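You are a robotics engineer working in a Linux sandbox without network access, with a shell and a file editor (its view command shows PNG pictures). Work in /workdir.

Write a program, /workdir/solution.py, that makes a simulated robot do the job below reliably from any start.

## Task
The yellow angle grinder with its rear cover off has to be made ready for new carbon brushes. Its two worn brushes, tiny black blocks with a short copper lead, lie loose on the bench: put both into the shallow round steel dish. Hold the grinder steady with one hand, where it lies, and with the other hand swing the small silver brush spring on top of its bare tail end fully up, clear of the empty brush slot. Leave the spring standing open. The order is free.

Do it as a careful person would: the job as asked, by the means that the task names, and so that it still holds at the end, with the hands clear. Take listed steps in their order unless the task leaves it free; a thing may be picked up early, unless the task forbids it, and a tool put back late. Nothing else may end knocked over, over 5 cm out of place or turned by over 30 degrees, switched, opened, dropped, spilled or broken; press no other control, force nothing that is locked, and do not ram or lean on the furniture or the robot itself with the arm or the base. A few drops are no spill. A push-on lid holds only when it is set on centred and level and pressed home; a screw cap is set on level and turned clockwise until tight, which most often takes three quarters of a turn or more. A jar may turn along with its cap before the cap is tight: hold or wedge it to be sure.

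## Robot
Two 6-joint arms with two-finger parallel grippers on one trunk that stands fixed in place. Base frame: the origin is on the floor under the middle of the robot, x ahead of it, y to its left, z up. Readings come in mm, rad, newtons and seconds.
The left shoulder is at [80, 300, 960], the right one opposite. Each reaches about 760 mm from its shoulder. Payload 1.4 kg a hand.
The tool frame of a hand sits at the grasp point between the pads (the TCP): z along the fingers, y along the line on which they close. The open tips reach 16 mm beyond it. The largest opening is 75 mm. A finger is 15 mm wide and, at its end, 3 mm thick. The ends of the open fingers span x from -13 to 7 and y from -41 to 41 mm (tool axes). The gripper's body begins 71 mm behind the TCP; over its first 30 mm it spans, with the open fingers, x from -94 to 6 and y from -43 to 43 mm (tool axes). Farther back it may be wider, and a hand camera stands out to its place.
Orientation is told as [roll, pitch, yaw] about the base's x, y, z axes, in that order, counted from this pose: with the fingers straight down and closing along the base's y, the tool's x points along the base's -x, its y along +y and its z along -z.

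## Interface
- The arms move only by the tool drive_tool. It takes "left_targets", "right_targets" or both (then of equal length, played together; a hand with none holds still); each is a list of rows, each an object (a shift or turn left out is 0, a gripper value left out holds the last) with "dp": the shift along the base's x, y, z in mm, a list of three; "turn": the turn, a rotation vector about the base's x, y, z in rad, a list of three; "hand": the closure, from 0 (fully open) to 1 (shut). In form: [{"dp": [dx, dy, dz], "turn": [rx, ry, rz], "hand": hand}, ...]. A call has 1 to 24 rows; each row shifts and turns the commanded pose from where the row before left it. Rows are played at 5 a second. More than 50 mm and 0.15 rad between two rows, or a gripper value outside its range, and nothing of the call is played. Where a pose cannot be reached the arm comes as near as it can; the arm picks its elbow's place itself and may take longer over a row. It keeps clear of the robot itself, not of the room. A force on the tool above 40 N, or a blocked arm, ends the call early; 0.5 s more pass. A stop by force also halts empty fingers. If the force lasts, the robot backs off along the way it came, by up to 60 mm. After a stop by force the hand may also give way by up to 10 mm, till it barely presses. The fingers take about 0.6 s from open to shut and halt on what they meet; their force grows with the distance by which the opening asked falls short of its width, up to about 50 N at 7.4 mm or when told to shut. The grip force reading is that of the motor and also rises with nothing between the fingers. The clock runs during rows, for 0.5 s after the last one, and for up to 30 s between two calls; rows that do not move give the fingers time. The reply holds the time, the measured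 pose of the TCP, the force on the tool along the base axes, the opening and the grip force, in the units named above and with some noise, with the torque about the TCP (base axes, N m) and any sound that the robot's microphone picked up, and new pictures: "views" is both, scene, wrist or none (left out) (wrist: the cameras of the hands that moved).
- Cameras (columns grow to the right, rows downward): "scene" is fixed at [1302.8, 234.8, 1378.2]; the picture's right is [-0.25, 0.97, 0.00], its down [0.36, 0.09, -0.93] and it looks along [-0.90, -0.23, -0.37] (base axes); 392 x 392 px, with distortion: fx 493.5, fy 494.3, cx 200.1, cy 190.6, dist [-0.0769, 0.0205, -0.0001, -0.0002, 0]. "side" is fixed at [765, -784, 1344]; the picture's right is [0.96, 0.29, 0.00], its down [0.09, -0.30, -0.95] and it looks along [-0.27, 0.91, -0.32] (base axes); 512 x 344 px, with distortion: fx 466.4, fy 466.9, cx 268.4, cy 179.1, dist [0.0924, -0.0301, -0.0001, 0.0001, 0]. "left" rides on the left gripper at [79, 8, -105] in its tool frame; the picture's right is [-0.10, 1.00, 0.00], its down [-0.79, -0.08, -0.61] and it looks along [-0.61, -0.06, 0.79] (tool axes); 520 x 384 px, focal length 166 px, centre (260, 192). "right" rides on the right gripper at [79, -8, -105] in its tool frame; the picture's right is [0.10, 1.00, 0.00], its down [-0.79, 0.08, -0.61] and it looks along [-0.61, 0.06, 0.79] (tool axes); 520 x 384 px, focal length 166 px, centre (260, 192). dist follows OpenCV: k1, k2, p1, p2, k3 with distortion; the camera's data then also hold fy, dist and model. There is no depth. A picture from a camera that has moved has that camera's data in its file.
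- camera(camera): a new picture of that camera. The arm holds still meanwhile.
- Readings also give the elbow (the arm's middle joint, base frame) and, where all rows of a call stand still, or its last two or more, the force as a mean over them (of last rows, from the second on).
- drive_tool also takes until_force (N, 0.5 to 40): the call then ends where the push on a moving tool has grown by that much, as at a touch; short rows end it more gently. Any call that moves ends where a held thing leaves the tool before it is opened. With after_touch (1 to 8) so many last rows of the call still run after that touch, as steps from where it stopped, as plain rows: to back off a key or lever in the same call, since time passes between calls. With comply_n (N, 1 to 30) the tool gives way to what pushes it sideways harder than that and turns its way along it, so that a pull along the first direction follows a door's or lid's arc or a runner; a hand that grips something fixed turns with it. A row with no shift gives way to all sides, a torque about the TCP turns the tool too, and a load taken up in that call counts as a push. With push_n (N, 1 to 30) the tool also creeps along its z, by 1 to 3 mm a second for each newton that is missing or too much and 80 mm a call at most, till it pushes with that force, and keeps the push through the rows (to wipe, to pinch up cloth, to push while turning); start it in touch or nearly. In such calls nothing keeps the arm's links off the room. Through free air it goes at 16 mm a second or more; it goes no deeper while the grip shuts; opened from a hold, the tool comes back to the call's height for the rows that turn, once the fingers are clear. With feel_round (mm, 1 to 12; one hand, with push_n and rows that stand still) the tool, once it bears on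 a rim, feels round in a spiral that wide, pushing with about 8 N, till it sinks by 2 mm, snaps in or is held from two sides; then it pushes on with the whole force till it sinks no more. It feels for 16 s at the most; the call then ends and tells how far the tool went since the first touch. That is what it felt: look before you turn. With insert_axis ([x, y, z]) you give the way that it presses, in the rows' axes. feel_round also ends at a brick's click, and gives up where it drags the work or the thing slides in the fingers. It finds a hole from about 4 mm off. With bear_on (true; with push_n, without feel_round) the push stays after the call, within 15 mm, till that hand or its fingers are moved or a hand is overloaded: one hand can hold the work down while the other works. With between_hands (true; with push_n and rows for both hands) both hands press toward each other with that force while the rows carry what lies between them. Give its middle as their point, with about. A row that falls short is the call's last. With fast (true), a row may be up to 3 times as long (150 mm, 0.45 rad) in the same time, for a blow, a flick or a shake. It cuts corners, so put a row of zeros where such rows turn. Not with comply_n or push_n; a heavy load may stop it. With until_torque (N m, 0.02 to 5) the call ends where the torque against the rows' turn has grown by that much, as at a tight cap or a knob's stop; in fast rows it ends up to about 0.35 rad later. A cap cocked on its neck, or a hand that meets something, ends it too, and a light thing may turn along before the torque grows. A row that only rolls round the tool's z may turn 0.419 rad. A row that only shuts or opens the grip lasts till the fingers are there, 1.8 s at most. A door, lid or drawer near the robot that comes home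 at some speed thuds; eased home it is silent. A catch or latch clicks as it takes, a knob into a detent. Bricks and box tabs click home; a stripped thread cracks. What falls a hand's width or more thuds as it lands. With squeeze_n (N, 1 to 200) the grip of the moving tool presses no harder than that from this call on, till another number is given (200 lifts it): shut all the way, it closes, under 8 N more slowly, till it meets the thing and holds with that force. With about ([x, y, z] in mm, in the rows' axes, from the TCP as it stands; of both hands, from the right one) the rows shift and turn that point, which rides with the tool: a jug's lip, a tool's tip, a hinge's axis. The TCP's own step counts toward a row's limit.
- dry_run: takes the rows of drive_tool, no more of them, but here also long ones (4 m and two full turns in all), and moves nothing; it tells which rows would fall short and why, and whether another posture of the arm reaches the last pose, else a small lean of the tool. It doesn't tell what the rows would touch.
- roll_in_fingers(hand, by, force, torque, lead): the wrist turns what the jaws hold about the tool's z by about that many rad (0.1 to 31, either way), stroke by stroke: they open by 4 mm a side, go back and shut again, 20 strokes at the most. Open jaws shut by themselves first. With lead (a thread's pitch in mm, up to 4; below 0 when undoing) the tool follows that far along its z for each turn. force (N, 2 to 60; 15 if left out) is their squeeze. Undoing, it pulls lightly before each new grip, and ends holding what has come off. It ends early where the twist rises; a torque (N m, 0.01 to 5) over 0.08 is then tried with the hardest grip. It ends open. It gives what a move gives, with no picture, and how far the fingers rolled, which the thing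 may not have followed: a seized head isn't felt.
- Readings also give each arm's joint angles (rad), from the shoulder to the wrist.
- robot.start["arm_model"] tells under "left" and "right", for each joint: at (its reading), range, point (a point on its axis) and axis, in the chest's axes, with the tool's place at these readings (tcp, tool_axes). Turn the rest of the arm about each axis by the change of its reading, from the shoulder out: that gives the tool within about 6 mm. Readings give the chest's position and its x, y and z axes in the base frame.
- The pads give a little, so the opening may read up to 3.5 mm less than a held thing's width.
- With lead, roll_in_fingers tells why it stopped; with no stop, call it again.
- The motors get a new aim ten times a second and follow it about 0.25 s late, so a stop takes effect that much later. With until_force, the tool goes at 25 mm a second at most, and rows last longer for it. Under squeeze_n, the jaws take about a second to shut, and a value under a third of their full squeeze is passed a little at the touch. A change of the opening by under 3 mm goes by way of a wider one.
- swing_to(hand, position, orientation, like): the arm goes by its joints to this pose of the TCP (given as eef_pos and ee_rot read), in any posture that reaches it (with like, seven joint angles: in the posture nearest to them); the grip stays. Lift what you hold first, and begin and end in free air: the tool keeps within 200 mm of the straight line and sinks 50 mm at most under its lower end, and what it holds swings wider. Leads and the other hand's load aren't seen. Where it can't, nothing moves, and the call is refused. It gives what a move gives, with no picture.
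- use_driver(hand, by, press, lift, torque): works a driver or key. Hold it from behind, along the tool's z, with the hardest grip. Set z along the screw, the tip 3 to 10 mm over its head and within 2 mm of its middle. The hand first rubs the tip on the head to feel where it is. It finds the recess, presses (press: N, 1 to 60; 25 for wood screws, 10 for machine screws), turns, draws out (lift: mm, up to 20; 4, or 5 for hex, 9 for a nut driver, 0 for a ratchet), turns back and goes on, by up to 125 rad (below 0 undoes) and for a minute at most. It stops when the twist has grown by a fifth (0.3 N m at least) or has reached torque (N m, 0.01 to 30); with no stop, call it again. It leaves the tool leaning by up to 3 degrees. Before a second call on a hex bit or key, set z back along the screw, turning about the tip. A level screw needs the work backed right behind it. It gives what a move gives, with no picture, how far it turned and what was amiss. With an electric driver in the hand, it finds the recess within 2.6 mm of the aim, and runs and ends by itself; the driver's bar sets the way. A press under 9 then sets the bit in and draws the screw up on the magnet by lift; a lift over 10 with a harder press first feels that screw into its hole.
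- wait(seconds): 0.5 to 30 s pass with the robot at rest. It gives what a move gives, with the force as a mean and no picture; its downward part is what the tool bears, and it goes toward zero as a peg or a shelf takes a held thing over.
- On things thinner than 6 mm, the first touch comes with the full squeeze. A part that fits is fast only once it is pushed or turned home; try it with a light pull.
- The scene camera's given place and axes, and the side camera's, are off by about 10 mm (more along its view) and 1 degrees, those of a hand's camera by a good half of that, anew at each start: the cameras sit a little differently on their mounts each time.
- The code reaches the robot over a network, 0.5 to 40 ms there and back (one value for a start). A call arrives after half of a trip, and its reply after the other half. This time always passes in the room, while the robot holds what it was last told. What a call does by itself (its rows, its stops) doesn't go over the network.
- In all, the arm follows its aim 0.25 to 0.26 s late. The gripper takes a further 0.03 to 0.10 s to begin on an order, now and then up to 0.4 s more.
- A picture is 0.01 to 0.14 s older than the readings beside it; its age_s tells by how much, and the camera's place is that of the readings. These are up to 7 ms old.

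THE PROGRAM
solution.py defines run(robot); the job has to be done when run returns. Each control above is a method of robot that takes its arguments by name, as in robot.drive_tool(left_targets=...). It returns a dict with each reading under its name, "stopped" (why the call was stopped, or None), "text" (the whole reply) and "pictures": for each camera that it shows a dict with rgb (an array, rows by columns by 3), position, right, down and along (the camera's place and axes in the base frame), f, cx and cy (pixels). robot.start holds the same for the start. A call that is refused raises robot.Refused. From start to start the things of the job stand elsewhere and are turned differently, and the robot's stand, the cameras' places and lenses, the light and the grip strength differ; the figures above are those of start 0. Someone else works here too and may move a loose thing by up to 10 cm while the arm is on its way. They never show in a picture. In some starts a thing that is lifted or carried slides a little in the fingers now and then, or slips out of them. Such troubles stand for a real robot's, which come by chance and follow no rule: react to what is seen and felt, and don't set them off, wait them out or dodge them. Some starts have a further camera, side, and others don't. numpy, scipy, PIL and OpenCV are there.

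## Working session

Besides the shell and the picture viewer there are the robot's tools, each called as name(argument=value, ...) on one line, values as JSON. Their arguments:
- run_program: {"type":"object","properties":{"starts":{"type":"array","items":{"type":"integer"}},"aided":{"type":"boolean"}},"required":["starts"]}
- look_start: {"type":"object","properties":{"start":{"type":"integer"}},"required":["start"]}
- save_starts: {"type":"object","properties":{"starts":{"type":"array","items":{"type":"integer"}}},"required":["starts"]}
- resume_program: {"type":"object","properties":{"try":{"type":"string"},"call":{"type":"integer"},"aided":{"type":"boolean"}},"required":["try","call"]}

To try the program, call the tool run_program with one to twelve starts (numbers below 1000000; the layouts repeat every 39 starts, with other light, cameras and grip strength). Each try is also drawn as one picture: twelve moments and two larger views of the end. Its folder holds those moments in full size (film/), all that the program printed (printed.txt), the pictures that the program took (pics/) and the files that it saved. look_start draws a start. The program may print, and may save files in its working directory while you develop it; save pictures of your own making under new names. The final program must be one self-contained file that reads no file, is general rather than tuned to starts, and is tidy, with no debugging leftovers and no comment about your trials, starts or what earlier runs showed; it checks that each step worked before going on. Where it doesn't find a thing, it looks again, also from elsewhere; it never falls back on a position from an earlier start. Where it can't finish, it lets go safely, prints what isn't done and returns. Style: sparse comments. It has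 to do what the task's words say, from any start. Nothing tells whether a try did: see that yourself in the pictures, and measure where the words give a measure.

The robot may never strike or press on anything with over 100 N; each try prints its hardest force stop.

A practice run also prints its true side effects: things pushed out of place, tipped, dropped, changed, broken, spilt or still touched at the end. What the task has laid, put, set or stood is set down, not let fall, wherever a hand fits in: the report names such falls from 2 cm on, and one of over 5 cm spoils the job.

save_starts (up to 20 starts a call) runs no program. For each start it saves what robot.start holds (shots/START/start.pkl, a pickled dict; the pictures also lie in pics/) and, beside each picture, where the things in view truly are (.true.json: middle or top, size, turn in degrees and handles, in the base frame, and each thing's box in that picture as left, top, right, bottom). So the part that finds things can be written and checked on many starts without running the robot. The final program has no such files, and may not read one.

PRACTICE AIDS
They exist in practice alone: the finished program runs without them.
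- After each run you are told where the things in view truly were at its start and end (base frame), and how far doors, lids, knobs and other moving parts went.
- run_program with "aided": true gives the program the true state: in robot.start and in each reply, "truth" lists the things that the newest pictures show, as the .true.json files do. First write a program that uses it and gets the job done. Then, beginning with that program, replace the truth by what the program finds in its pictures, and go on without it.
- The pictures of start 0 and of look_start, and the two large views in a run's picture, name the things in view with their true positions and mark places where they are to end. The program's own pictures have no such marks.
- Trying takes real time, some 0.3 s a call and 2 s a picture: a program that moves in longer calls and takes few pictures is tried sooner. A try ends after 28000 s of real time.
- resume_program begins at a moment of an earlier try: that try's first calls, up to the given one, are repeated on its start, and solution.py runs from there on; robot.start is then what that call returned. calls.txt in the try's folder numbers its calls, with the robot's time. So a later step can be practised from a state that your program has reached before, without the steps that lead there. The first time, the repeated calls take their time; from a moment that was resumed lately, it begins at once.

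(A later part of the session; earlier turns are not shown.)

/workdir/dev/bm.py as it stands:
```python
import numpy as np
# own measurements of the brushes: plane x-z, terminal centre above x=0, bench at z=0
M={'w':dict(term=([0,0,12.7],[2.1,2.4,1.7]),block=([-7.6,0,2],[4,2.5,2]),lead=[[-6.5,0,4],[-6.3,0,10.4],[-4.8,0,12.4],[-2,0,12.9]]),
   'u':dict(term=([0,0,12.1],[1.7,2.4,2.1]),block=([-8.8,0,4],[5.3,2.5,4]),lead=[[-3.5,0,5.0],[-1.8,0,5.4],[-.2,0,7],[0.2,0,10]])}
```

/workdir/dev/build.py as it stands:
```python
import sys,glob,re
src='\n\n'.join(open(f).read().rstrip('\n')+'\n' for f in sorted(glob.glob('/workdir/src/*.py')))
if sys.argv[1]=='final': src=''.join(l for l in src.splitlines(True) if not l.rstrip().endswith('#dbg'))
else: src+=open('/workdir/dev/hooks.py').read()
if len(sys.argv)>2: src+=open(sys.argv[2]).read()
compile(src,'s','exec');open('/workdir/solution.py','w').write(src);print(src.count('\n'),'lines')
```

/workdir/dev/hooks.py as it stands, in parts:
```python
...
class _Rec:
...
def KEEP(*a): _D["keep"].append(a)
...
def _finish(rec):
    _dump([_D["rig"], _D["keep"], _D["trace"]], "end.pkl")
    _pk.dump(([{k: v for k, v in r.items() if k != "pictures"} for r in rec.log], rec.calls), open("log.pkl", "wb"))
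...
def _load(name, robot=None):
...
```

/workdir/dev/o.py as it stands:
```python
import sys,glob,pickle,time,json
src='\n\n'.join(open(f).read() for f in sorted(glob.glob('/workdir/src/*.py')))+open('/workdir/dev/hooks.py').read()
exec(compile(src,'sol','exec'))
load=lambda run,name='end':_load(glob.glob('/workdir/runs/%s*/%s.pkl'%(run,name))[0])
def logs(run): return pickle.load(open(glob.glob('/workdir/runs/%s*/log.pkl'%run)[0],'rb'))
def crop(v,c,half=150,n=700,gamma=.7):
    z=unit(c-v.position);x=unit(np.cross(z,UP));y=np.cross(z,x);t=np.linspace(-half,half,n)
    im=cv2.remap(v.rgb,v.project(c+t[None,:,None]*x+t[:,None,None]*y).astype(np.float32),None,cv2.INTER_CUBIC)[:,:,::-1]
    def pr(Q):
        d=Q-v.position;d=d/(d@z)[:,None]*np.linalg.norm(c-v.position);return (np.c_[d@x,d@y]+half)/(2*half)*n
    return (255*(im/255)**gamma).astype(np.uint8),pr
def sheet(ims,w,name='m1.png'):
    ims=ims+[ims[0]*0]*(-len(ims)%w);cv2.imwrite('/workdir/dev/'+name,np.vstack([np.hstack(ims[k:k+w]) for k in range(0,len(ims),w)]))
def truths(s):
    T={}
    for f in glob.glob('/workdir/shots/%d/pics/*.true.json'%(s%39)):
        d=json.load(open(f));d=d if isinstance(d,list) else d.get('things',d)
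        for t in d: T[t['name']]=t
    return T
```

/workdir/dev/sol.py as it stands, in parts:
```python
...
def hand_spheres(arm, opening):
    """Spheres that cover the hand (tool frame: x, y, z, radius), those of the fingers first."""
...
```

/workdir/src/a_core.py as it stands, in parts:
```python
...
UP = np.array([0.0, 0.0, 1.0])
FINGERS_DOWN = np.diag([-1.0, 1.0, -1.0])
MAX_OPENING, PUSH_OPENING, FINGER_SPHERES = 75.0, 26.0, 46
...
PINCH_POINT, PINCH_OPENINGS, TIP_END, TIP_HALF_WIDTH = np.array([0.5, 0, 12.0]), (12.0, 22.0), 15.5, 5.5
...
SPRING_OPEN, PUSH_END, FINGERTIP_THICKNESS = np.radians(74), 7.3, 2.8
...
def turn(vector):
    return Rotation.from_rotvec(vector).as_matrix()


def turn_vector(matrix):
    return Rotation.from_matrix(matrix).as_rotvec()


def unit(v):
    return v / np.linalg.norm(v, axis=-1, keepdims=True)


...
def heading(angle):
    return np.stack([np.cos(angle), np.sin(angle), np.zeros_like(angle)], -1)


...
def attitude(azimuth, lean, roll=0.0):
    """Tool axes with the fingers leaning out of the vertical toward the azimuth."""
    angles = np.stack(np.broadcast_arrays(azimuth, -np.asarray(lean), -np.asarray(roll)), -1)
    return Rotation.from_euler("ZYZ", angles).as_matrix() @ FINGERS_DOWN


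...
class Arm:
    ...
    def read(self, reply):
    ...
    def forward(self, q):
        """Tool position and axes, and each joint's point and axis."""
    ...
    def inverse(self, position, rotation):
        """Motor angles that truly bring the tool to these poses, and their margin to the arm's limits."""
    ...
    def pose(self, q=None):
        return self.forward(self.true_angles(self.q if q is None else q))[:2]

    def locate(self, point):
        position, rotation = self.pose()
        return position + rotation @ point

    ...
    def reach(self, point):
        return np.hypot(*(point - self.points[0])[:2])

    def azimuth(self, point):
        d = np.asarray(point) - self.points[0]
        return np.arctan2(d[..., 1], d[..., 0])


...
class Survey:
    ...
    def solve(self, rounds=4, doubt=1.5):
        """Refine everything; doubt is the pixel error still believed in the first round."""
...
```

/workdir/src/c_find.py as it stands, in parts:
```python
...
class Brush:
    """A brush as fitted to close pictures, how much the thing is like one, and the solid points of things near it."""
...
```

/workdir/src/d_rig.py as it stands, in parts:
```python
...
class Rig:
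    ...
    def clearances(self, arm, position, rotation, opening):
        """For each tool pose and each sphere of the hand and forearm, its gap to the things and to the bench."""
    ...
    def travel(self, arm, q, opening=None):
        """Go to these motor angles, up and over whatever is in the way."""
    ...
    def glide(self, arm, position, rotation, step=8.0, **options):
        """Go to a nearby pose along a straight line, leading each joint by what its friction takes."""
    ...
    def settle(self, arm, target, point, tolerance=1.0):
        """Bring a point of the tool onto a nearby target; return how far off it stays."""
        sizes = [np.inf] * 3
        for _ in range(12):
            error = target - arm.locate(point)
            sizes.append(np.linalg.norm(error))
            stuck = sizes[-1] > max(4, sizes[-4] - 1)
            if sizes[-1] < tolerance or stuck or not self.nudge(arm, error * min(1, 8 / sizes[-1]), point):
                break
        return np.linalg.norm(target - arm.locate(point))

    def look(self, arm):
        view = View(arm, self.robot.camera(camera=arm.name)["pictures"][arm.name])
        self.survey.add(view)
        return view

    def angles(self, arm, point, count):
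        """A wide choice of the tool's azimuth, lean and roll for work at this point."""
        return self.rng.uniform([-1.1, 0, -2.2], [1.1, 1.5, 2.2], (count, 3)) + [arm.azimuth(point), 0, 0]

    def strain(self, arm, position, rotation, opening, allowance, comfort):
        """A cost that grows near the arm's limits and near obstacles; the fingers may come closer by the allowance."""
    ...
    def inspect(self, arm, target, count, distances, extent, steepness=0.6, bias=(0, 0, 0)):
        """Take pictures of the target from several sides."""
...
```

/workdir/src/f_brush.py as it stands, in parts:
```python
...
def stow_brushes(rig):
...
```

View /workdir/dev/m1.png

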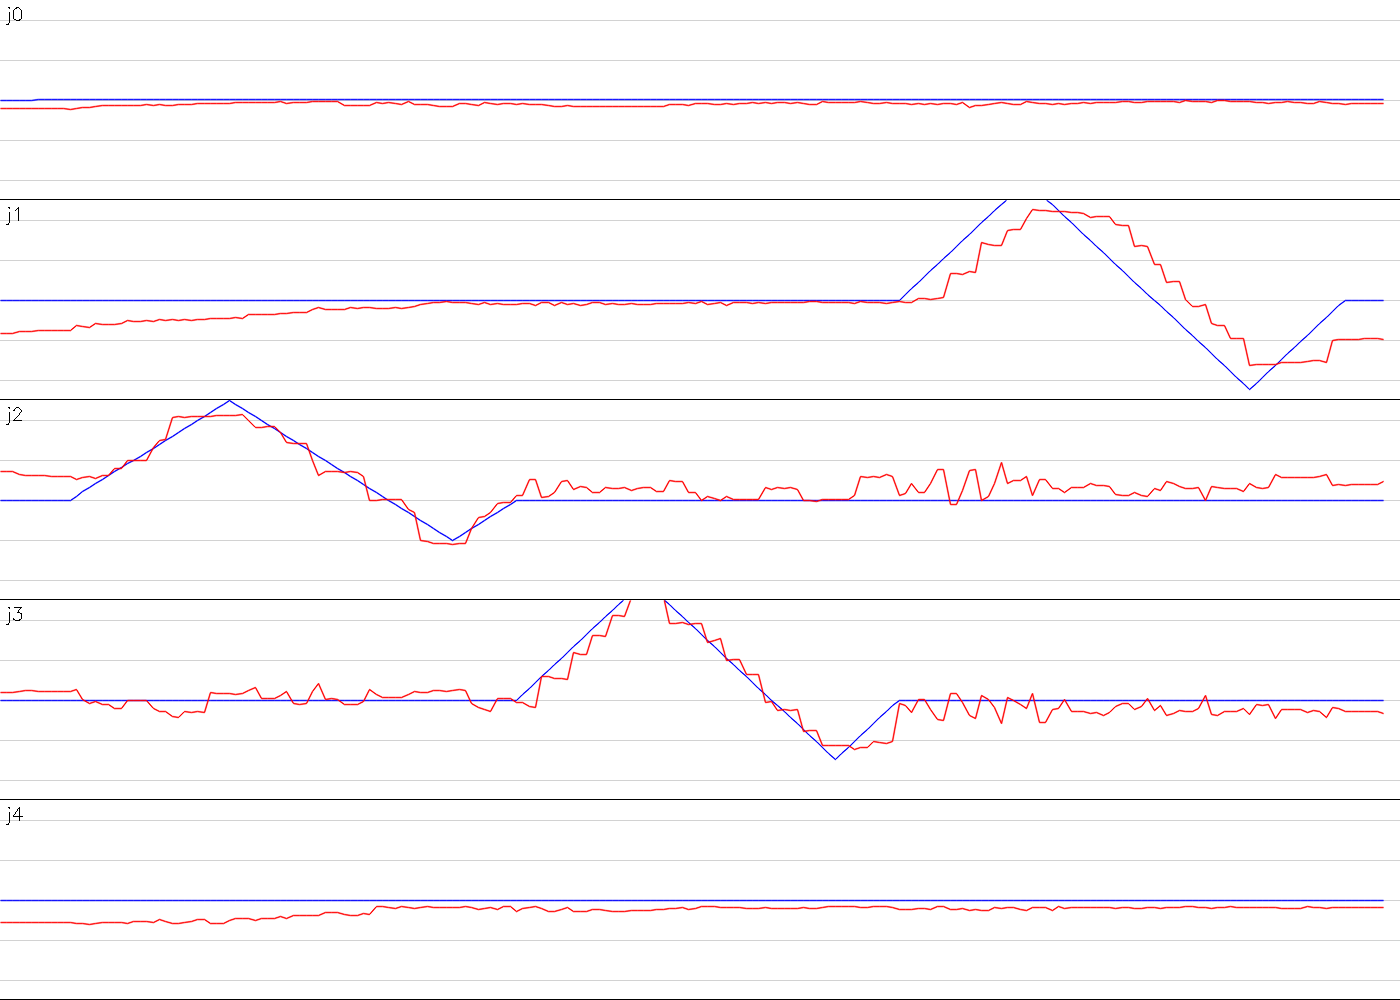

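```bash
cd /workdir; python - <<'E'
p='src/d_rig.py';s=open(p).read()
s=s.replace("""        sizes = [np.inf] * 3
        for _ in range(12):
            error = target - arm.locate(point)
            sizes.append(np.linalg.norm(error))
            stuck = sizes[-1] > max(4, sizes[-4] - 1)
""","""        sizes = [np.inf] * 4
        for _ in range(20):
            error = target - arm.locate(point)
            sizes.append(np.linalg.norm(error))
            stuck = min(sizes[-4:]) > max(4, sizes[-5] - 1)
""")
s=s.replace("if sizes[-1] < tolerance or stuck or","if sizes[-1] < tolerance * max(1, len(sizes) / 12) or stuck or")
open(p,'w').write(s)
E
cd dev; python - <<'E'
import pickle,numpy as np
np.set_printoptions(precision=1,suppress=True,linewidth=200)
for r in ('035','036'):
    O=pickle.load(open('../runs/%s_start143/fine.pkl'%r,'rb'));print(np.percentile([o[3] for o in O],[0,10,50,90,100],axis=0).T)
E
cat ps.py | head -60; python - <<'E'
from o import *
rig=load('034_start138','stow_brushes');print(rig.right.points,rig.right.lengths,rig.right.wrist_in_tool)
E
```

```text
[[-10.5  -3.7  -0.6   4.3   8.7]
 [ -2.1  -0.9  -0.2   0.9   2.1]
 [ -3.7  -1.4   0.1   1.2   2.4]]
[[-12.3  -6.5  -0.8   3.6  10.6]
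 [ -2.2  -1.2  -0.4   0.7   2.2]
 [ -4.   -2.1  -0.3   1.6   2.8]]
"""Own toy model of the pinch (mm in the interface)."""
import numpy as np,mujoco
from scipy.spatial.transform import Rotation
from bm import M
SEC=[(15.5,1.3,-5.5,5.5),(13,2,-7,6.5),(0,3.2,-13,7),(-27,6.3,-42,7)]
f=lambda v:' '.join('%g'%(x/1000) for x in np.ravel(v))
def build(kind,mu=1.0,mub=0.6,dt=0.002,d=0.995,mass=1.5e-3,ns=0,ccd="disable",cd=4,tors=.003,ir=10,tc=2.2):
    m=M[kind];fing=lambda s:f([[x,s*y,z] for z,h,a,b in SEC for x in(a,b) for y in(0,2*h)])
    g='<geom type="box" pos="%s" size="%s" mass="%g"/>'%(f(m['block'][0]),f(m['block'][1]),mass*.8)
    g+='<geom type="box" pos="%s" size="%s" mass="%g"/>'%(f(m['term'][0]),f(m['term'][1]),mass*.1)
    for a,b in zip(m['lead'],m['lead'][1:]): g+='<geom type="capsule" fromto="%s" size="0.0008" mass="%g"/>'%(f([a,b]),mass*.02)
    x=f'''<mujoco><option timestep="{dt}" cone="elliptic" impratio="{ir}" noslip_iterations="{ns}" integrator="implicitfast"><flag multiccd="{ccd}"/></option>
<default><geom solref="{tc*dt} 1" solimp="{d} {d} 0.001" friction="{mub} {tors} .0001" condim="{cd}"/></default>
<asset><mesh name="a" vertex="{fing(1)}"/><mesh name="b" vertex="{fing(-1)}"/></asset>
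<worldbody><geom type="plane" size="1 1 1"/>
<body name="base" gravcomp="1"><inertial pos="0 0 0" mass="1.5" diaginertia=".01 .01 .01"/>
<joint type="slide" axis="1 0 0" frictionloss="3" damping="100"/><joint type="slide" axis="0 1 0" frictionloss="2" damping="100"/><joint type="slide" axis="0 0 1" frictionloss="2" damping="80"/>
<body name="hand"><body gravcomp="1"><joint name="p" type="slide" axis="0 1 0" armature=".3" damping="60"/><geom type="mesh" mesh="a" mass=".05" contype="2" conaffinity="1" friction="{mu} {tors} .0001"/></body>
<body gravcomp="1"><joint name="q" type="slide" axis="0 -1 0" armature=".3" damping="60"/><geom type="mesh" mesh="b" mass=".05" contype="2" conaffinity="1" friction="{mu} {tors} .0001"/></body></body></body>
<body name="brush"><freejoint/>{g}</body></worldbody>
<equality><joint joint1="p" joint2="q" solref="{2*dt} 1" solimp=".999 .999 .001"/></equality>
</mujoco>'''
    model=mujoco.MjModel.from_xml_string(x);return model,mujoco.MjData(model)
K=np.array([3000,2000,1200.])
def trial(md,R,tcp,brushq=(1,0,0,0),brushp=(0,0,0),opening=15,speed=60,force=50,lift=(0,0,0),trace=None,back=12):
    m,d=md;mujoco.mj_resetData(m,d);m.body('hand').quat=Rotation.from_matrix(R).as_quat(scalar_first=True)
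    start=tcp-back*R[:,2];d.qpos[:3]=start/1000;d.qpos[3:5]=opening/2000;d.qpos[5:8]=np.array(brushp)/1000;d.qpos[8:12]=brushq
    dt=m.opt.timestep;N=5;h=N*dt;tc=opening/speed;T=[.25,.35,.35+tc+.05,.35+tc+.25,.35+tc+.3];lift=np.array(lift)
    for t in np.arange(0,T[4],h):
        w=max(opening-speed*max(t-T[1],0),0)
        p=start+(tcp-start)*min(t/T[0],1)+lift*(1-w/opening)+np.array([0,0,30])*np.clip((t-T[2])/.2,0,1)
        ff=np.sign(tcp-start)*m.dof_frictionloss[:3]*.9*(t<T[0]+.05)
        for _ in range(N):
            d.qfrc_applied[:3]=K*(p/1000-d.qpos[:3])+ff
            d.qfrc_applied[3:5]=max(-force if t<T[2] else -15,6.8*(w-1000*(d.qpos[3]+d.qpos[4])))
            mujoco.mj_step(m,d)
        if trace is not None: trace.append(np.r_[t,d.qpos[:3]*1000-tcp,2000*d.qpos[3],d.qpos[5:8]*1000,d.qpos[8:12]])
    w=2000*d.qpos[3];held=w>1.2 and np.linalg.norm(d.xipos[-1]*1000-d.qpos[:3]*1000-12*R[:,2])<25
    return held,w,d.xipos[-1]*1000
[[  59.8 -300.   919.2]
 [  79.8 -299.9  960.1]
 [ 198.6 -299.5 1195.8]
 [ 440.8 -298.6 1125.4]
 [ 480.8 -298.5 1051.6]
 [ 441.5 -298.3 1016.1]] [np.float64(263.94713485847876), np.float64(252.22571240854882), np.float64(74.06686679197095)] [ -44.     0.  -166.2]
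```

```bash
cd /workdir; cat > dev/x_drag.py <<'E'
def evolve(rng, cost, plans, steps):
    """The cheapest plan, bred from these over some generations, and its cost."""
    for k in range(9):
        costs = cost(plans)
        best = plans[np.argsort(costs)[:max(80 - 10 * k, 10)]]
        plans = np.vstack([best, best[np.arange(1200) % len(best)] + rng.normal(size=(1200, len(steps))) * steps * 0.75 ** k])
    return best[:1], costs.min()


def plan_drag(rig, arm, brush):
    middle = np.r_[(brush.grips[1] + brush.points.mean(0))[:2] / 2, brush.floor + 3]

    def unpack(plans):
        rotation = attitude(*plans[:, :3].T)
        return middle + plans[:, 3:] * unit(rotation[:, :, 2] * [1, 1, 0]), rotation

    def cost(plans):
        tip, rotation = unpack(plans)
        position = tip - TIP_END * rotation[:, :, 2]
        return (0.2 * rig.strain(arm, position, rotation, 0, 18, 16) + ((plans[:, 3] - 14) / 14) ** 2
                + rotation[:, 2, 0] ** 2 + 0.3 * (plans[:, 1] - 0.9) ** 2)

    plans = np.c_[rig.angles(arm, middle, 6000), rig.rng.uniform(0, 14, 6000)]
    best, least = evolve(rig.rng, cost, plans, np.array([0.12, 0.08, 0.15, 2]))
    tip, rotation = (part[0] for part in unpack(best))
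    position = tip - TIP_END * rotation[:, 2]
    print("drag cost %.2f reach %.0f" % (least, arm.reach(middle)), (best[0] - [arm.azimuth(middle), 0, 0, 0]).round(2).tolist(), "bend %.2f" % arm.inverse(position, rotation)[0][2],
          "gap %.1f" % np.minimum(*rig.clearances(arm, position, rotation, 0))[FINGER_SPHERES:].min())
    return tip, rotation


def drag_brush(rig, arm, brush, press=8):
    tip, rotation = plan_drag(rig, arm, brush)
    point = np.array([0, 0, TIP_END]); position = tip - rotation @ point
    inward = -heading(arm.azimuth(tip))
    def say(t): print(t, len(rig.robot.log) - 1, arm.locate(point) - tip, arm.force)
    rig.travel(arm, arm.inverse(position + 30 * UP, rotation)[0], opening=0); say('above')
    rig.glide(arm, position + 14 * UP, rotation, step=4); say('near')
    rig.glide(arm, position - press * UP, rotation, step=4); say('down')
    rig.look(arm)
    for k in (1, 2, 3):
        rig.glide(arm, position - press * UP + 20 * k * inward, rotation, step=4); say('drag')
    rig.look(arm)
    rig.glide(arm, position + 30 * UP + 60 * inward, rotation); say('up')
    return tip + 60 * inward


def run(robot):
    rec = _Rec(robot)
    rig = _load('/workdir/runs/034_start138/stow_brushes.pkl', rec); arm = rig.right
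    place = np.array([797, -101, 923.])
    try:
        for k in range(3):
            views = rig.inspect(arm, place, 3, (80, 260), 30)
            brush = Brush(views, place, rig.room.bench)
            print("close %.2f" % brush.likeness, brush.terminal, brush.terminal - place, np.degrees(brush.pose[3:]).round())
            if brush.likeness < 0.2 or k == 2: break
            drag_brush(rig, arm, brush)
            place = brush.terminal - 55 * heading(arm.azimuth(place))
    finally:
        _finish(rec)
E
python dev/build.py dev dev/x_drag.py; cd dev; python - <<'E'
from o import *
exec(open('x_drag.py').read())
rig,keep,_=load('034_start138')
for k in (3,-1):
    views,place,*_=keep[k];b=Brush(views,place,rig.room.bench);t=time.time();plan_drag(rig,rig.right,b);print(time.time()-t)
for k in (1,):
    views,place,*_=keep[k];b=Brush(views,place,rig.room.bench);plan_drag(rig,rig.right,b)
E
```

```text
1659 lines
[0.42 bulk 0.01 copper 0.15 block 0.88] drag cost 0.85 reach 757 [0.35, 1.12, -1.57, 5.64] bend 0.48 gap 0.7
0.7747843265533447
[0.12 bulk 0.00 copper 0.11 block 0.00] drag cost 0.45 reach 614 [-0.79, 1.21, -1.44, 12.45] bend 0.98 gap 0.3
1.1932401657104492
[0.53 bulk 0.01 copper 0.22 block 1.00] drag cost 0.00 reach 652 [-0.27, 0.89, -1.57, 13.97] bend 0.92 gap 15.9
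```

```bash
cd /workdir/dev; cat > t95.py <<'E'
from o import *
exec(open('x_drag.py').read())
rig,keep,_=load('034_start138');rig=load('034_start138','stow_brushes');arm=rig.right
print(np.degrees(arm.limits).T)
views,place,*_=keep[3];b=Brush(views,place,rig.room.bench);tip,R=plan_drag(rig,arm,b);P=tip-TIP_END*R[:,2]
print(np.degrees(arm.inverse(P,R)[0]),arm.inverse(P,R)[1]);t,bn=rig.clearances(arm,P,R,0);print(t[FINGER_SPHERES:]);print(bn[FINGER_SPHERES:]);print(hand_spheres(arm,0)[FINGER_SPHERES:])
# pure reach: max tip radius vs bench gap
rng=np.random.default_rng(0);n=400000
ang=rig.angles(arm,tip,n);R=attitude(*ang.T);S=hand_spheres(arm,0)[FINGER_SPHERES:]
for h in (3,6):
  z=rig.room.bench+h-TIP_END*R[:,2,2];gap=(z[:,None]+R[:,2]@S[:,:3].T-S[:,3]).min(1)-rig.room.bench
  for g in (0,4,8):
    k=gap>g;best=None
    for r in np.arange(740,800,2):
        T=np.r_[arm.points[0][:2],rig.room.bench+h]+r*heading(arm.azimuth(tip));q,m=arm.inverse(T-TIP_END*R[k][:,:,2],R[k]);ok=(m>0.02)&(q[:,2]>.3)
        if ok.any(): best=r,(ang[k][ok][q[ok,2].argmax()]-[arm.azimuth(tip),0,0]).round(2).tolist(),np.degrees(q[ok][q[ok,2].argmax()])
    print(h,g,best)
E
python t95.py
```

```text
[[-148.  -88.    2.  -88.    2. -118.]
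 [ 173.  118.  175.   88.  178.  118.]]
[0.42 bulk 0.01 copper 0.15 block 0.88] drag cost 0.77 reach 757 [-0.22, 1.12, 1.57, 6.38] bend 0.48 gap 1.2
[ 17.5  74.7  27.4   9.3 102.   92. ] 0.0005263475064276602
[12.5 21.9 37.5 38.4 42.7 52.3 30.3 19.6 25.1 41.  32.5 17.   1.5  1.8 25.6 32.1]
[ 1.2 22.8 44.4  1.2 22.8 44.4  1.2 22.8 44.4 20.1 36.1 29.  37.6 39.8 43.9 46.1]
[[ -74.   -24.   -90.    22. ]
 [ -74.     0.   -90.    22. ]
 [ -74.    24.   -90.    22. ]
 [ -44.   -24.   -90.    22. ]
 [ -44.     0.   -90.    22. ]
 [ -44.    24.   -90.    22. ]
 [ -14.   -24.   -90.    22. ]
 [ -14.     0.   -90.    22. ]
 [ -14.    24.   -90.    22. ]
 [ -44.     0.  -125.    40. ]
 [ -44.     0.  -166.2   42. ]
 [  80.5   -3.8 -100.4   17. ]
 [  52.5   -3.8 -106.4   11. ]
 [  27.5   -3.8 -111.4   11. ]]
3 0 (np.int64(766), [0.23, 1.17, -1.57], array([ 18.7,  73.4,  32.3,   4.4,  79.7, -98.4]))
3 4 (np.int64(762), [-0.24, 1.13, 1.56], array([ 17.9,  73. ,  31.2,   7.8, 103.6,  91.8]))
3 8 (np.int64(756), [0.3, 1.1, -1.55], array([  17.7,   72. ,   31.1,   11.5,   75.8, -100.1]))
6 0 (np.int64(770), [-0.25, 1.22, 1.43], array([ 18.3,  74.4,  31. ,   1.8, 105.2,  84. ]))
6 4 (np.int64(766), [0.23, 1.16, -1.55], array([ 18.7,  74. ,  30. ,   6.4,  79.7, -97.3]))
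6 8 (np.int64(760), [0.24, 1.12, -1.57], array([ 18.6,  72.3,  31.5,   9. ,  79.2, -99.5]))
```

```bash
cd /workdir; cat >> dev/hooks.py <<'E'
def _resume(run, call, robot, name="stow_brushes"):
    rig = _load("/workdir/runs/%s/%s.pkl" % (run, name), robot)
    log, calls = _pk.load(open("/workdir/runs/%s/log.pkl" % run, "rb"))
    for arm in rig.arms:
        arm.read(log[0]); P, R = arm.forward(arm.q)[:2]
        for r, (n, kw) in zip(log[1:call + 1], calls[1:]):
            if n != "drive_tool": continue
            arm.read(r)
            for row in kw.get(arm.name + "_targets", []): P, R = P + row["dp"], turn(row.get("turn", [0, 0, 0])) @ R
            if arm.name + "_targets" in kw and (r["stopped"] or "out of reach" in r["text"]): P, R = arm.forward(arm.q)[:2]
        aim = arm.q.copy()
        for _ in range(8):
            p, r, pts, ax = arm.forward(aim)
            J = np.vstack([np.cross(ax, p - pts).T, ax.T * 300]); aim = aim + np.linalg.solve(J.T @ J + np.eye(6), J.T @ np.r_[P - p, 300 * turn_vector(R @ r.T)])
        arm.aim = arm.home if np.abs(aim - arm.home).max() < 1e-3 else aim
    return rig
E
python - <<'E'
s=open('dev/x_drag.py').read()
a=s.index('def plan_drag');b=s.index('def run(')
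s=s[:a]+'''def plan_drag(rig, arm, brush):
    middle = np.r_[(brush.grips[1] + brush.points.mean(0))[:2] / 2, brush.floor + 3]

    def unpack(plans):
        rotation, opening = attitude(*plans[:, :3].T), plans[:, 4].clip(0, MAX_OPENING)
        point = np.c_[0 * opening, -np.sign(rotation[:, 2, 1]) * (opening / 2 + FINGERTIP_THICKNESS), 0 * opening + TIP_END]
        tip = middle + plans[:, 3:4] * unit(rotation[:, :, 2] * [1, 1, 0])
        return tip - np.einsum("nij,nj->ni", rotation, point), rotation, point, opening

    def cost(plans):
        position, rotation, point, opening = unpack(plans)
        strain = np.zeros(len(plans))
        for w in (0, 25, 50, 75):
            k = np.abs(opening - w) <= 12.5
            if k.any(): strain[k] = rig.strain(arm, position[k], rotation[k], w, 18, 16)
        return (strain + ((plans[:, 3] - 14) / 14) ** 2 + rotation[:, 2, 0] ** 2 + 0.3 * (plans[:, 1] - 0.9) ** 2
                + (np.maximum(plans[:, 1] - 1.25, 0) / 0.08) ** 2 + 0.02 * opening / 75)

    plans = np.c_[rig.angles(arm, middle, 6000), rig.rng.uniform([0, 0], [14, 75], (6000, 2))]
    best, least = evolve(rig.rng, cost, plans, np.array([0.12, 0.08, 0.15, 2, 10]))
    position, rotation, point, opening = (part[0] for part in unpack(best))
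    print("drag cost %.2f reach %.0f" % (least, arm.reach(middle)), (best[0] - [arm.azimuth(middle), 0, 0, 0, 0]).round(2).tolist(), "bend %.2f" % arm.inverse(position, rotation)[0][2],
          "gap %.1f" % np.minimum(*rig.clearances(arm, position, rotation, opening))[FINGER_SPHERES:].min(), "finger %.1f" % rig.clearances(arm, position, rotation, opening)[1][:FINGER_SPHERES].min())
    return position, rotation, point, opening


def drag_brush(rig, arm, brush, press=8):
    position, rotation, point, opening = plan_drag(rig, arm, brush)
    tip = position + rotation @ point
    inward = -heading(arm.azimuth(tip))
    def say(t): print(t, len(rig.robot.log) - 1, arm.locate(point) - tip, arm.force)
    rig.travel(arm, arm.inverse(position + 30 * UP, rotation)[0], opening=opening); say('above')
    rig.glide(arm, position + 14 * UP, rotation, step=4); say('near')
    rig.glide(arm, position - press * UP, rotation, step=4); say('down')
    KEEP(rig.look(arm))
    for k in (1, 2, 3):
        rig.glide(arm, position - press * UP + 20 * k * inward, rotation, step=4); say('drag')
        KEEP(rig.look(arm))
    rig.glide(arm, position + 30 * UP + 60 * inward, rotation); say('up')
    return tip + 60 * inward


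'''+s[b:]
s=s.replace("_load('/workdir/runs/034_start138/stow_brushes.pkl', rec)","_resume('034_start138', 171, rec)").replace("[797, -101, 923.]","[785, -107, 923.]")
open('dev/x_drag.py','w').write(s)
E
python dev/build.py dev dev/x_drag.py; cd dev; python - <<'E'
from o import *
exec(open('x_drag.py').read())
_,keep,_=load('034_start138');rig=_resume('034_start138',171,None)
for k in (1,3,5,10):
    views,place,*_=keep[k];b=Brush(views,place,rig.room.bench);t=time.time();plan_drag(rig,rig.right,b);print(time.time()-t)
E
```

```text
1679 linesTraceback (most recent call last):
  File "<stdin>", line 3, in <module>
NameError: name '_resume' is not defined
```

```bash
cd /workdir/dev; echo "resume=_resume" >> o.py; python - <<'E'
from o import *
exec(open('x_drag.py').read())
_,keep,_=load('034_start138');rig=resume('034_start138',171,None)
for k in (1,3,5,10):
    views,place,*_=keep[k];b=Brush(views,place,rig.room.bench);t=time.time();plan_drag(rig,rig.right,b);print(time.time()-t)
E
```

```text
[0.53 bulk 0.01 copper 0.22 block 1.00] drag cost 0.00 reach 652 [-0.14, 0.86, -1.55, 14.0, -1.21] bend 0.96 gap 17.0 finger -1.1
1.0029001235961914
[0.42 bulk 0.01 copper 0.15 block 0.88] drag cost 0.56 reach 757 [-0.26, 1.27, 1.63, 7.46, 64.02] bend 0.61 gap 14.3 finger -2.0
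0.7967290878295898
[0.21 bulk 0.06 copper 0.12 block 0.88] drag cost 0.22 reach 750 [-0.28, 1.26, 1.62, 11.14, 64.34] bend 0.64 gap 15.3 finger -2.4
0.8463013172149658
[0.22 bulk 0.00 copper 0.03 block 0.52] drag cost 0.76 reach 761 [-0.26, 1.27, 1.63, 7.09, 54.74] bend 0.55 gap 14.1 finger 2.4
0.8016881942749023
```

resume_program(try="034_start138", call=171)

```text
start 138: the program ran to its end; ended at 396 s after 34 calls; force stops 2, the hardest at 40 N; side effects: none; picture: runs/037_start138/film.png
truly, at the start (base frame, mm): worn carbon brush middle [790.0, -69.0, 927.0], turned -113.0 degrees; steel parts dish middle [715.0, 30.0, 941.0], turned -90.0 degrees; used carbon brush middle [700.0, -126.0, 927.0], turned -90.0 degrees; angle grinder middle [581.0, 132.0, 959.0], turned 0.0 degrees; guard clamp lever middle [559.0, 271.0, 955.0], turned to -0.0 degrees (shut 0.0, open 70.0); rear cover middle [580.0, -291.0, 950.0], turned 1.0 degrees; solder spool middle [559.0, 392.0, 938.0], turned -90.0 degrees; worn grinding disc middle [580.0, 248.0, 938.0], turned -90.0 degrees; disc guard middle [590.0, 219.0, 940.0], turned to -0.0 degrees (shut -40.0, open 40.0); spindle lock button middle [570.0, 207.0, 1002.0], slid to -0.0 (shut 0.0, open 4.0); cover screw middle [569.0, -458.0, 923.0], turned -140.0 degrees; cross-head screwdriver middle [569.0, -113.0, 928.0], turned -66.0 degrees; grinder switch middle [615.0, 121.0, 963.0], slid to -0.0 (shut 0.0, open 12.0); grinder cord middle [679.0, -381.0, 929.0]; tape measure middle [685.0, 381.0, 937.0], turned -87.0 degrees; soldering gun middle [637.0, 607.0, 936.0], turned -103.0 degrees
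truly, at the end (base frame, mm): worn carbon brush middle [799.0, -63.0, 925.0], turned -108.0 degrees; steel parts dish middle [717.0, 31.0, 941.0], turned -91.0 degrees; used carbon brush middle [734.0, -7.0, 940.0], turned 168.0 degrees; angle grinder middle [581.0, 132.0, 959.0], turned 0.0 degrees; upper brush spring middle [583.0, 59.0, 973.0], turned to 0.0 degrees (shut 0.0, open 80.0); grinder plug middle [790.0, -159.0, 933.0], turned -70.0 degrees; pin spanner middle [869.0, 7.0, 924.0], turned -84.0 degrees; cross-head screwdriver middle [569.0, -112.0, 928.0], turned -67.0 degrees; spindle lock button middle [570.0, 207.0, 1002.0], slid to -0.0 (shut 0.0, open 4.0); guard clamp lever middle [559.0, 271.0, 955.0], turned to -0.0 degrees (shut 0.0, open 70.0); combination pliers handle middle [803.0, -266.0, 929.0], turned to 0.0 degrees (shut 0.0, open 32.0); solder spool middle [559.0, 392.0, 938.0], turned -90.0 degrees; worn grinding disc middle [580.0, 248.0, 938.0], turned -90.0 degrees; grinder switch middle [615.0, 121.0, 963.0], slid to -0.0 (shut 0.0, open 12.0); disc guard middle [590.0, 219.0, 940.0], turned to -0.0 degrees (shut -40.0, open 40.0); combination pliers middle [818.0, -293.0, 929.0], turned 178.0 degrees
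truly, parts that move: guard clamp lever turns from 0 (shut) to 70 (open) degrees: -0 at the start, -0 to -0 on the way, -0 at the end; disc guard turns from -40 (shut) to 40 (open) degrees: -0 at the start, -0 to -0 on the way, -0 at the end; spindle lock button slides from 0 (shut) to 4 (open) mm: -0 at the start, -0 to -0 on the way, -0 at the end; grinder switch slides from 0 (shut) to 12 (open) mm: -0 at the start, -0 to -0 on the way, -0 at the end; brush box flap turns from 0 (shut) to 130 (open) degrees: -0 at the start, -0 to -0 on the way, -0 at the end; combination pliers handle turns from 0 (shut) to 32 (open) degrees: 0 at the start, 0 to 0 on the way, 0 at the end; upper brush spring turns from 0 (shut) to 80 (open) degrees: 0 at the start, 0 to 0 on the way, 0 at the end
[0.49 bulk 0.10 copper 0.18 block 0.88] close 0.49 [793.1 -94.  920.9] [ 8.1 13.  -2.1] [244.  30.   0.]
drag cost 1.62 reach 768 [-0.21, 1.28, 1.64, 2.11, 69.49] bend 0.48 gap 12.6 finger -5.2
[call 15: stopped in row 23 (right hand): the force on the tool passed its limit at 40 N (the readings are from after the stop); the commanded pose is now the measured one] above 15 [-13.7 -17.9  75.6] [-30.1  -9.4  -8.3]
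near 16 [ 1.6 -1.3 45. ] [-8.3 -2.8 -0.2]
down 17 [ 2.2 -1.2 11.7] [10.   3.7  0.9]
drag 19 [-16.6  -6.   14.4] [ 9.2  2.6 -1.5]
drag 21 [-35.3 -11.3  16.8] [ 7.6  3.3 -0.4]
drag 23 [-55.  -17.   17.6] [ 7.6  2.  -1.1]
up 25 [-55.9 -17.6  52.2] [ 0.5  0.7 -1.8]
[call 34: stopped in row 3 (right hand): the force on the tool passed its limit at 40 N (the readings are from after the stop); the commanded pose is now the measured one] [0.05 bulk 0.00 copper 0.02 block 0.30] close 0.01 [712.  -97.1 935.4] [-28.   11.   14.5] [54.  0.  0.]
```

```bash
cd /workdir/dev; python - <<'E'
from o import *
log,calls=logs('037');rig=load('037')[0];arm=rig.right
np.set_printoptions(precision=1)
for i in list(range(12,27))+[32,33,34]:
    if calls[i][0]=='camera': continue
    r=log[i];rows=calls[i][1].get('right_targets',[])
    print(i,len(rows),np.sum([x['dp'] for x in rows],0),np.array(r['right_eef_pos']),np.degrees(r['right_joint angles'])[arm.joints],r['right_force'],r['right_moment'],r['right_gripper_width'])
print(log[15]['text'][-300:]);print([np.round(x['dp']).tolist() for x in calls[15][1]['right_targets']]);print([np.round(x['dp']).tolist() for x in calls[34][1]['right_targets']])
E
```

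```text
12 7 [ 10.2   3.1 -56.4] [ 766.6 -123.5 1072.1] [ 17.   54.7  54.2 -15.9  88.2 -82. ] [-8.7, -3.6, -0.2] [0.02, 0.0, 0.04] 13.1
14 5 [-13.4  -4.1  70.3] [ 759.  -126.  1120.9] [ 17.1  51.   53.5 -15.6  88.3 -82.1] [8.9, 2.3, -0.4] [-0.02, 0.01, 0.01] 13.1
15 24 [15.4 66.8 -4.3] [ 771.4  -59.  1055.7] [ 17.8  67.2  26.    5.8 100.1  70.4] [-30.1, -9.4, -8.3] [-0.03, -0.12, 0.0] 69.9
16 18 [ 17.4   7.1 -63.7] [ 786.6  -55.2 1027.4] [ 18.4  72.6  26.1   0.  103.6  93.8] [-8.3, -2.8, -0.2] [-0.01, 0.0, 0.06] 69.9
17 16 [  0.4  -2.8 -25.8] [788.3 -56.4 994.1] [ 18.2  73.1  32.1  -6.  103.6  94.1] [10.0, 3.7, 0.9] [-0.17, 0.23, -0.06] 69.8
19 9 [-19.4  -8.2  16.8] [769.8 -63.2 996.3] [ 18.2  63.7  50.  -14.3 103.5  94.1] [9.2, 2.6, -1.5] [-0.02, 0.08, -0.03] 69.9
21 10 [-19.   -7.5  -0.7] [750.6 -70.6 998.2] [ 18.1  57.2  62.8 -21.2 103.5  94.1] [7.6, 3.3, -0.4] [-0.02, 0.05, -0.04] 69.9
23 11 [-18.9  -7.3  -0.7] [731.  -77.3 998.6] [ 18.   51.9  72.5 -25.5 103.4  94.1] [7.6, 2.0, -1.1] [-0.03, 0.04, -0.03] 69.9
25 4 [-0.3 -0.1 39. ] [ 730.3  -77.7 1033. ] [ 18.   48.9  69.6 -19.3 103.4  93.8] [0.5, 0.7, -1.8] [0.04, -0.04, -0.02] 69.9
26 2 [-2.8 -0.9 27.4] [ 727.3  -78.5 1060.8] [ 18.   46.7  69.1 -18.6 103.4  93.8] [-0.1, -0.7, -2.7] [0.02, -0.09, 0.01] 69.9
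32 8 [ 12.7   5.7 -69. ] [ 731.4  -54.7 1107.2] [ 23.5  60.4  22.3  19.7  91.9 -58.7] [1.4, 1.5, 1.3] [-0.01, -0.02, 0.04] 69.9
34 8 [  0.1 -66.4  25.4] [ 738.2  -63.2 1058. ] [ 19.5  62.6  23.2  23.6  78.1 -61.9] [-1.8, -1.1, -0.7] [-0.01, 0.04, -0.12] 69.9
]
chest position: [-0.2, -0.0, 960.1]
chest axes: [[1.0, 0.0, 0.0], [0.0, 1.0, 0.0], [0.0, 0.0, 1.0]]
stops so far: 1, the hardest at 40 N
stopped in row 23 (right hand): the force on the tool passed its limit at 40 N (the readings are from after the stop); the commanded pose is now the measured one
[[2.0, 1.0, -6.0], [2.0, 1.0, -6.0], [1.0, 2.0, -5.0], [1.0, 2.0, -5.0], [1.0, 3.0, -5.0], [1.0, 3.0, -4.0], [1.0, 4.0, -4.0], [0.0, 4.0, -3.0], [0.0, 4.0, -2.0], [0.0, 5.0, -2.0], [0.0, 5.0, -1.0], [0.0, 5.0, -0.0], [0.0, 5.0, 0.0], [0.0, 4.0, 1.0], [0.0, 4.0, 2.0], [0.0, 4.0, 2.0], [0.0, 3.0, 3.0], [0.0, 3.0, 3.0], [1.0, 2.0, 4.0], [1.0, 2.0, 4.0], [1.0, 1.0, 4.0], [1.0, 0.0, 5.0], [1.0, -0.0, 5.0], [1.0, -1.0, 5.0]]
[[8.0, -9.0, 2.0], [4.0, -10.0, 3.0], [1.0, -10.0, 4.0], [-2.0, -11.0, 5.0], [-4.0, -12.0, 6.0], [-7.0, -14.0, 7.0], [0, 0, 0], [0, 0, 0]]
```

View /workdir/runs/037_start138/film.png

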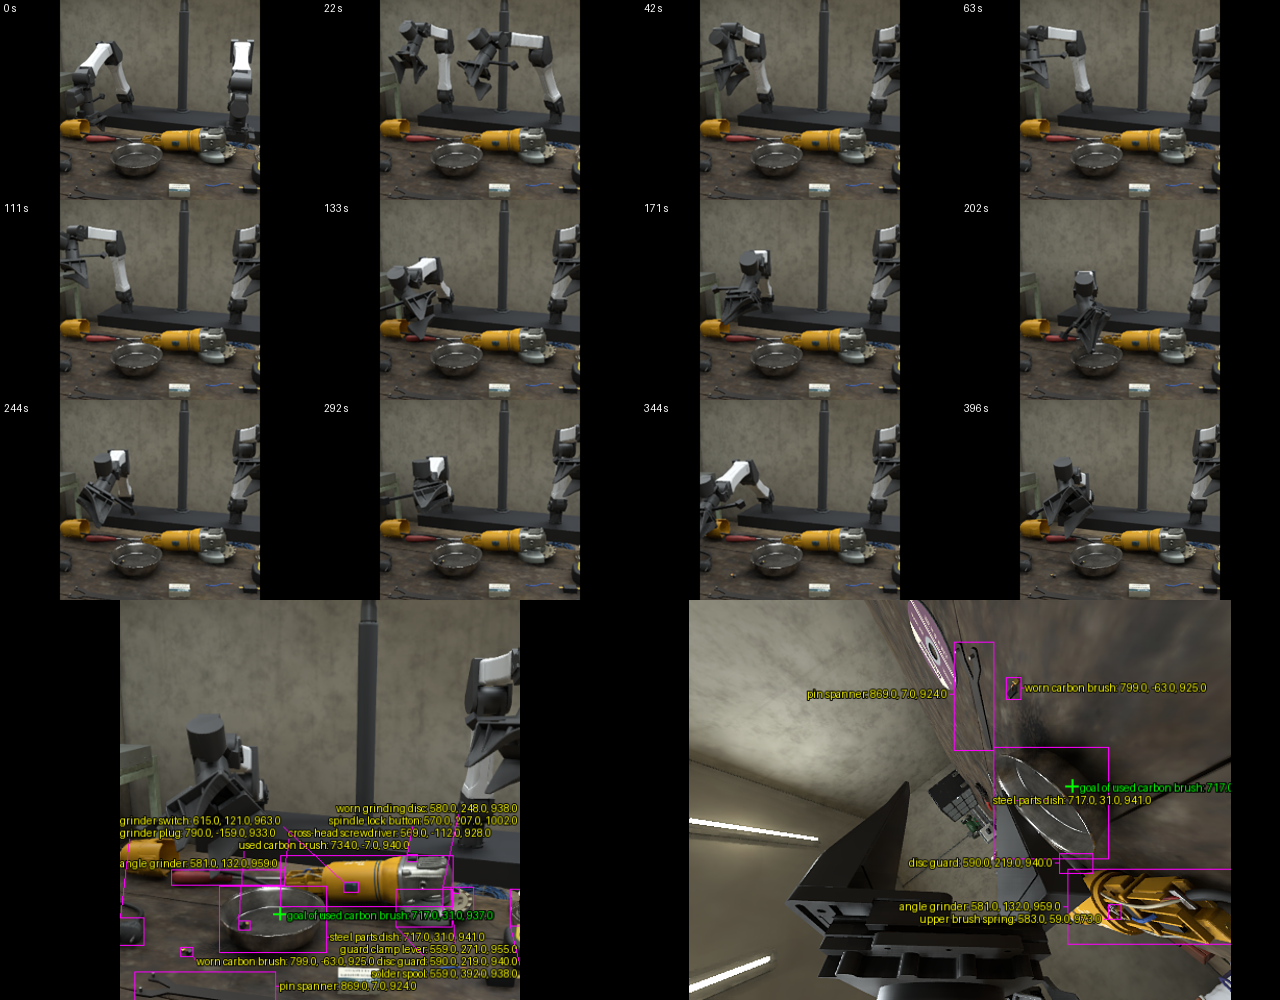

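```bash
cd /workdir; python - <<'E'
s=open('dev/x_drag.py').read()
s=s.replace("""    rig.travel(arm, arm.inverse(position + 30 * UP, rotation)[0], opening=opening); say('above')
    rig.glide(arm, position + 14 * UP, rotation, step=4); say('near')
""","""    rig.travel(arm, arm.inverse(position + 25 * UP + 25 * inward, rotation)[0], opening=opening); say('above')
    q = arm.aim; p, r = arm.forward(q)[:2]; like = np.array(rig.reply[arm.name + "_joint angles"])
    rep = rig.robot.swing_to(hand=arm.name, position=p.tolist(), orientation=Rotation.from_matrix(r @ FINGERS_DOWN).as_euler("xyz").tolist(), like=like.tolist())
    print(rep['time_s'] - rig.reply['time_s'], np.degrees(arm.q - q)); arm.read(rep); print(np.degrees(arm.q - q), rep['text'][-200:]); say('swung')
    rig.glide(arm, position + 20 * UP, rotation, step=2); say('near')
""").replace("rotation, step=4); say('d","rotation, step=2); say('d").replace("print(t, len(rig.robot.log) - 1, arm.locate(point) - tip, arm.force)","print(t, len(rig.robot.log) - 1, arm.locate(point) - tip, arm.force, np.degrees(arm.aim - arm.q))")
open('dev/x_drag.py','w').write(s)
E
python dev/build.py dev dev/x_drag.py
```

```text
1682 lines
```

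resume_program(try="034_start138", call=171)

```text
start 138: the program ran to its end; ended at 408 s after 39 calls; force stops 0; side effects: none; picture: runs/038_start138/film.png
truly, at the start (base frame, mm): worn carbon brush middle [790.0, -69.0, 927.0], turned -113.0 degrees; steel parts dish middle [715.0, 30.0, 941.0], turned -90.0 degrees; used carbon brush middle [700.0, -126.0, 927.0], turned -90.0 degrees; angle grinder middle [581.0, 132.0, 959.0], turned 0.0 degrees; guard clamp lever middle [559.0, 271.0, 955.0], turned to -0.0 degrees (shut 0.0, open 70.0); rear cover middle [580.0, -291.0, 950.0], turned 1.0 degrees; solder spool middle [559.0, 392.0, 938.0], turned -90.0 degrees; worn grinding disc middle [580.0, 248.0, 938.0], turned -90.0 degrees; disc guard middle [590.0, 219.0, 940.0], turned to -0.0 degrees (shut -40.0, open 40.0); spindle lock button middle [570.0, 207.0, 1002.0], slid to -0.0 (shut 0.0, open 4.0); cover screw middle [569.0, -458.0, 923.0], turned -140.0 degrees; cross-head screwdriver middle [569.0, -113.0, 928.0], turned -66.0 degrees; grinder switch middle [615.0, 121.0, 963.0], slid to -0.0 (shut 0.0, open 12.0); grinder cord middle [679.0, -381.0, 929.0]; tape measure middle [685.0, 381.0, 937.0], turned -87.0 degrees; soldering gun middle [637.0, 607.0, 936.0], turned -103.0 degrees
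truly, at the end (base frame, mm): worn carbon brush middle [799.0, -63.0, 925.0], turned -109.0 degrees; steel parts dish middle [717.0, 31.0, 941.0], turned -91.0 degrees; used carbon brush middle [734.0, -7.0, 940.0], turned 168.0 degrees; angle grinder middle [581.0, 132.0, 959.0], turned 0.0 degrees; grinder plug middle [790.0, -159.0, 933.0], turned -70.0 degrees; pin spanner middle [869.0, 7.0, 924.0], turned -84.0 degrees; spindle lock button middle [570.0, 207.0, 1002.0], slid to -0.0 (shut 0.0, open 4.0); guard clamp lever middle [559.0, 271.0, 955.0], turned to -0.0 degrees (shut 0.0, open 70.0); grinder switch middle [615.0, 121.0, 963.0], slid to -0.0 (shut 0.0, open 12.0); cross-head screwdriver middle [569.0, -112.0, 928.0], turned -67.0 degrees; solder spool middle [559.0, 392.0, 938.0], turned -90.0 degrees; worn grinding disc middle [580.0, 248.0, 938.0], turned -90.0 degrees; disc guard middle [590.0, 219.0, 940.0], turned to -0.0 degrees (shut -40.0, open 40.0); brush box flap middle [800.0, 175.0, 936.0], turned to -0.0 degrees (shut 0.0, open 130.0); carbon brush box middle [800.0, 175.0, 928.0], turned -76.0 degrees; combination pliers handle middle [803.0, -266.0, 929.0], turned to 0.0 degrees (shut 0.0, open 32.0)
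truly, parts that move: guard clamp lever turns from 0 (shut) to 70 (open) degrees: -0 at the start, -0 to -0 on the way, -0 at the end; disc guard turns from -40 (shut) to 40 (open) degrees: -0 at the start, -0 to -0 on the way, -0 at the end; spindle lock button slides from 0 (shut) to 4 (open) mm: -0 at the start, -0 to -0 on the way, -0 at the end; grinder switch slides from 0 (shut) to 12 (open) mm: -0 at the start, -0 to -0 on the way, -0 at the end; combination pliers handle turns from 0 (shut) to 32 (open) degrees: 0 at the start, 0 to 0 on the way, 0 at the end; brush box flap turns from 0 (shut) to 130 (open) degrees: -0 at the start, -0 to -0 on the way, -0 at the end; upper brush spring turns from 0 (shut) to 80 (open) degrees: 0 at the start, 0 to 0 on the way, 0 at the end
[0.47 bulk 0.02 copper 0.20 block 0.71] close 0.47 [793.  -94.5 919.9] [ 8.  12.5 -3.1] [198.   0. -90.]
drag cost 1.44 reach 768 [-0.22, 1.27, 1.64, 3.18, 57.53] bend 0.49 gap 11.7 finger -0.5
above 16 [-24.4  -7.1  35.1] [-5.3 -2.   0.1] [ 0.   0.9 -0.1 -0.1  0.1  0.4]
0.7999999999999545 [-0.  -0.9  0.1  0.1 -0.1 -0.4]
[-0.  -0.9  0.1  0.1 -0.1 -0.4] _joint angles: [0.318, 1.054, 0.0, 0.874, -0.155, 1.784, 1.635]
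right_elbow: [297.1, -224.0, 1089.5]
chest position: [-0.2, -0.0, 960.1]
chest axes: [[1.0, 0.0, 0.0], [0.0, 1.0, 0.0], [0.0, 0.0, 1.0]]
swung 17 [-24.4  -7.1  35. ] [-5.7 -1.7  0.3] [ 0.   0.9 -0.1 -0.1  0.1  0.4]
near 17 [-24.4  -7.1  35. ] [-5.7 -1.7  0.3] [ 0.   0.9 -0.1 -0.1  0.1  0.4]
down 19 [2.5 0.2 4.7] [-9.4 -2.9  2.2] [0.2 0.8 0.9 0.4 0.2 0.1]
drag 21 [-15.   -4.9   6.3] [ 9.2  2.9 -0.4] [ 0.1 -0.5  0.9  0.9  0.2 -0.3]
drag 23 [-33.5  -9.8   5.7] [ 6.   2.  -0.4] [ 0.1 -0.7  1.2  0.8  0.2 -0.1]
drag 25 [-53.  -15.1   6. ] [ 6.7  2.6 -1. ] [ 0.1 -0.5  1.   0.7  0.1  0.2]
up 27 [-58.6 -16.2  26.7] [-1.7 -0.4 -2.6] [ 0.1 -0.7 -0.6  0.2  0.1  0.1]
[0.05 bulk 0.00 copper 0.03 block 0.15] close 0.00 [ 766.6 -103.1  931.8] [26.8  5.5 11.9] [274.   0.   0.]
```

```bash
cd /workdir/dev; python - <<'E'
from o import *
rig,keep,_=load('038')
ims=[cv2.resize((255*(k[0].rgb[:,:,::-1]/255)**.6).astype(np.uint8),None,fx=1.35,fy=1.35,interpolation=cv2.INTER_CUBIC) for k in keep[:2]]
sheet(ims,2)
import os
fs=sorted(os.listdir('../runs/038_start138/film'));print(fs)
E
```

```text
['00_325s.png', '01_325s.png', '02_344s.png', '03_344s.png', '04_365s.png', '05_365s.png', '06_388s.png', '07_388s.png', '08_408s.png', '09_408s.png', '10_408s.png', '11_408s.png']
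```

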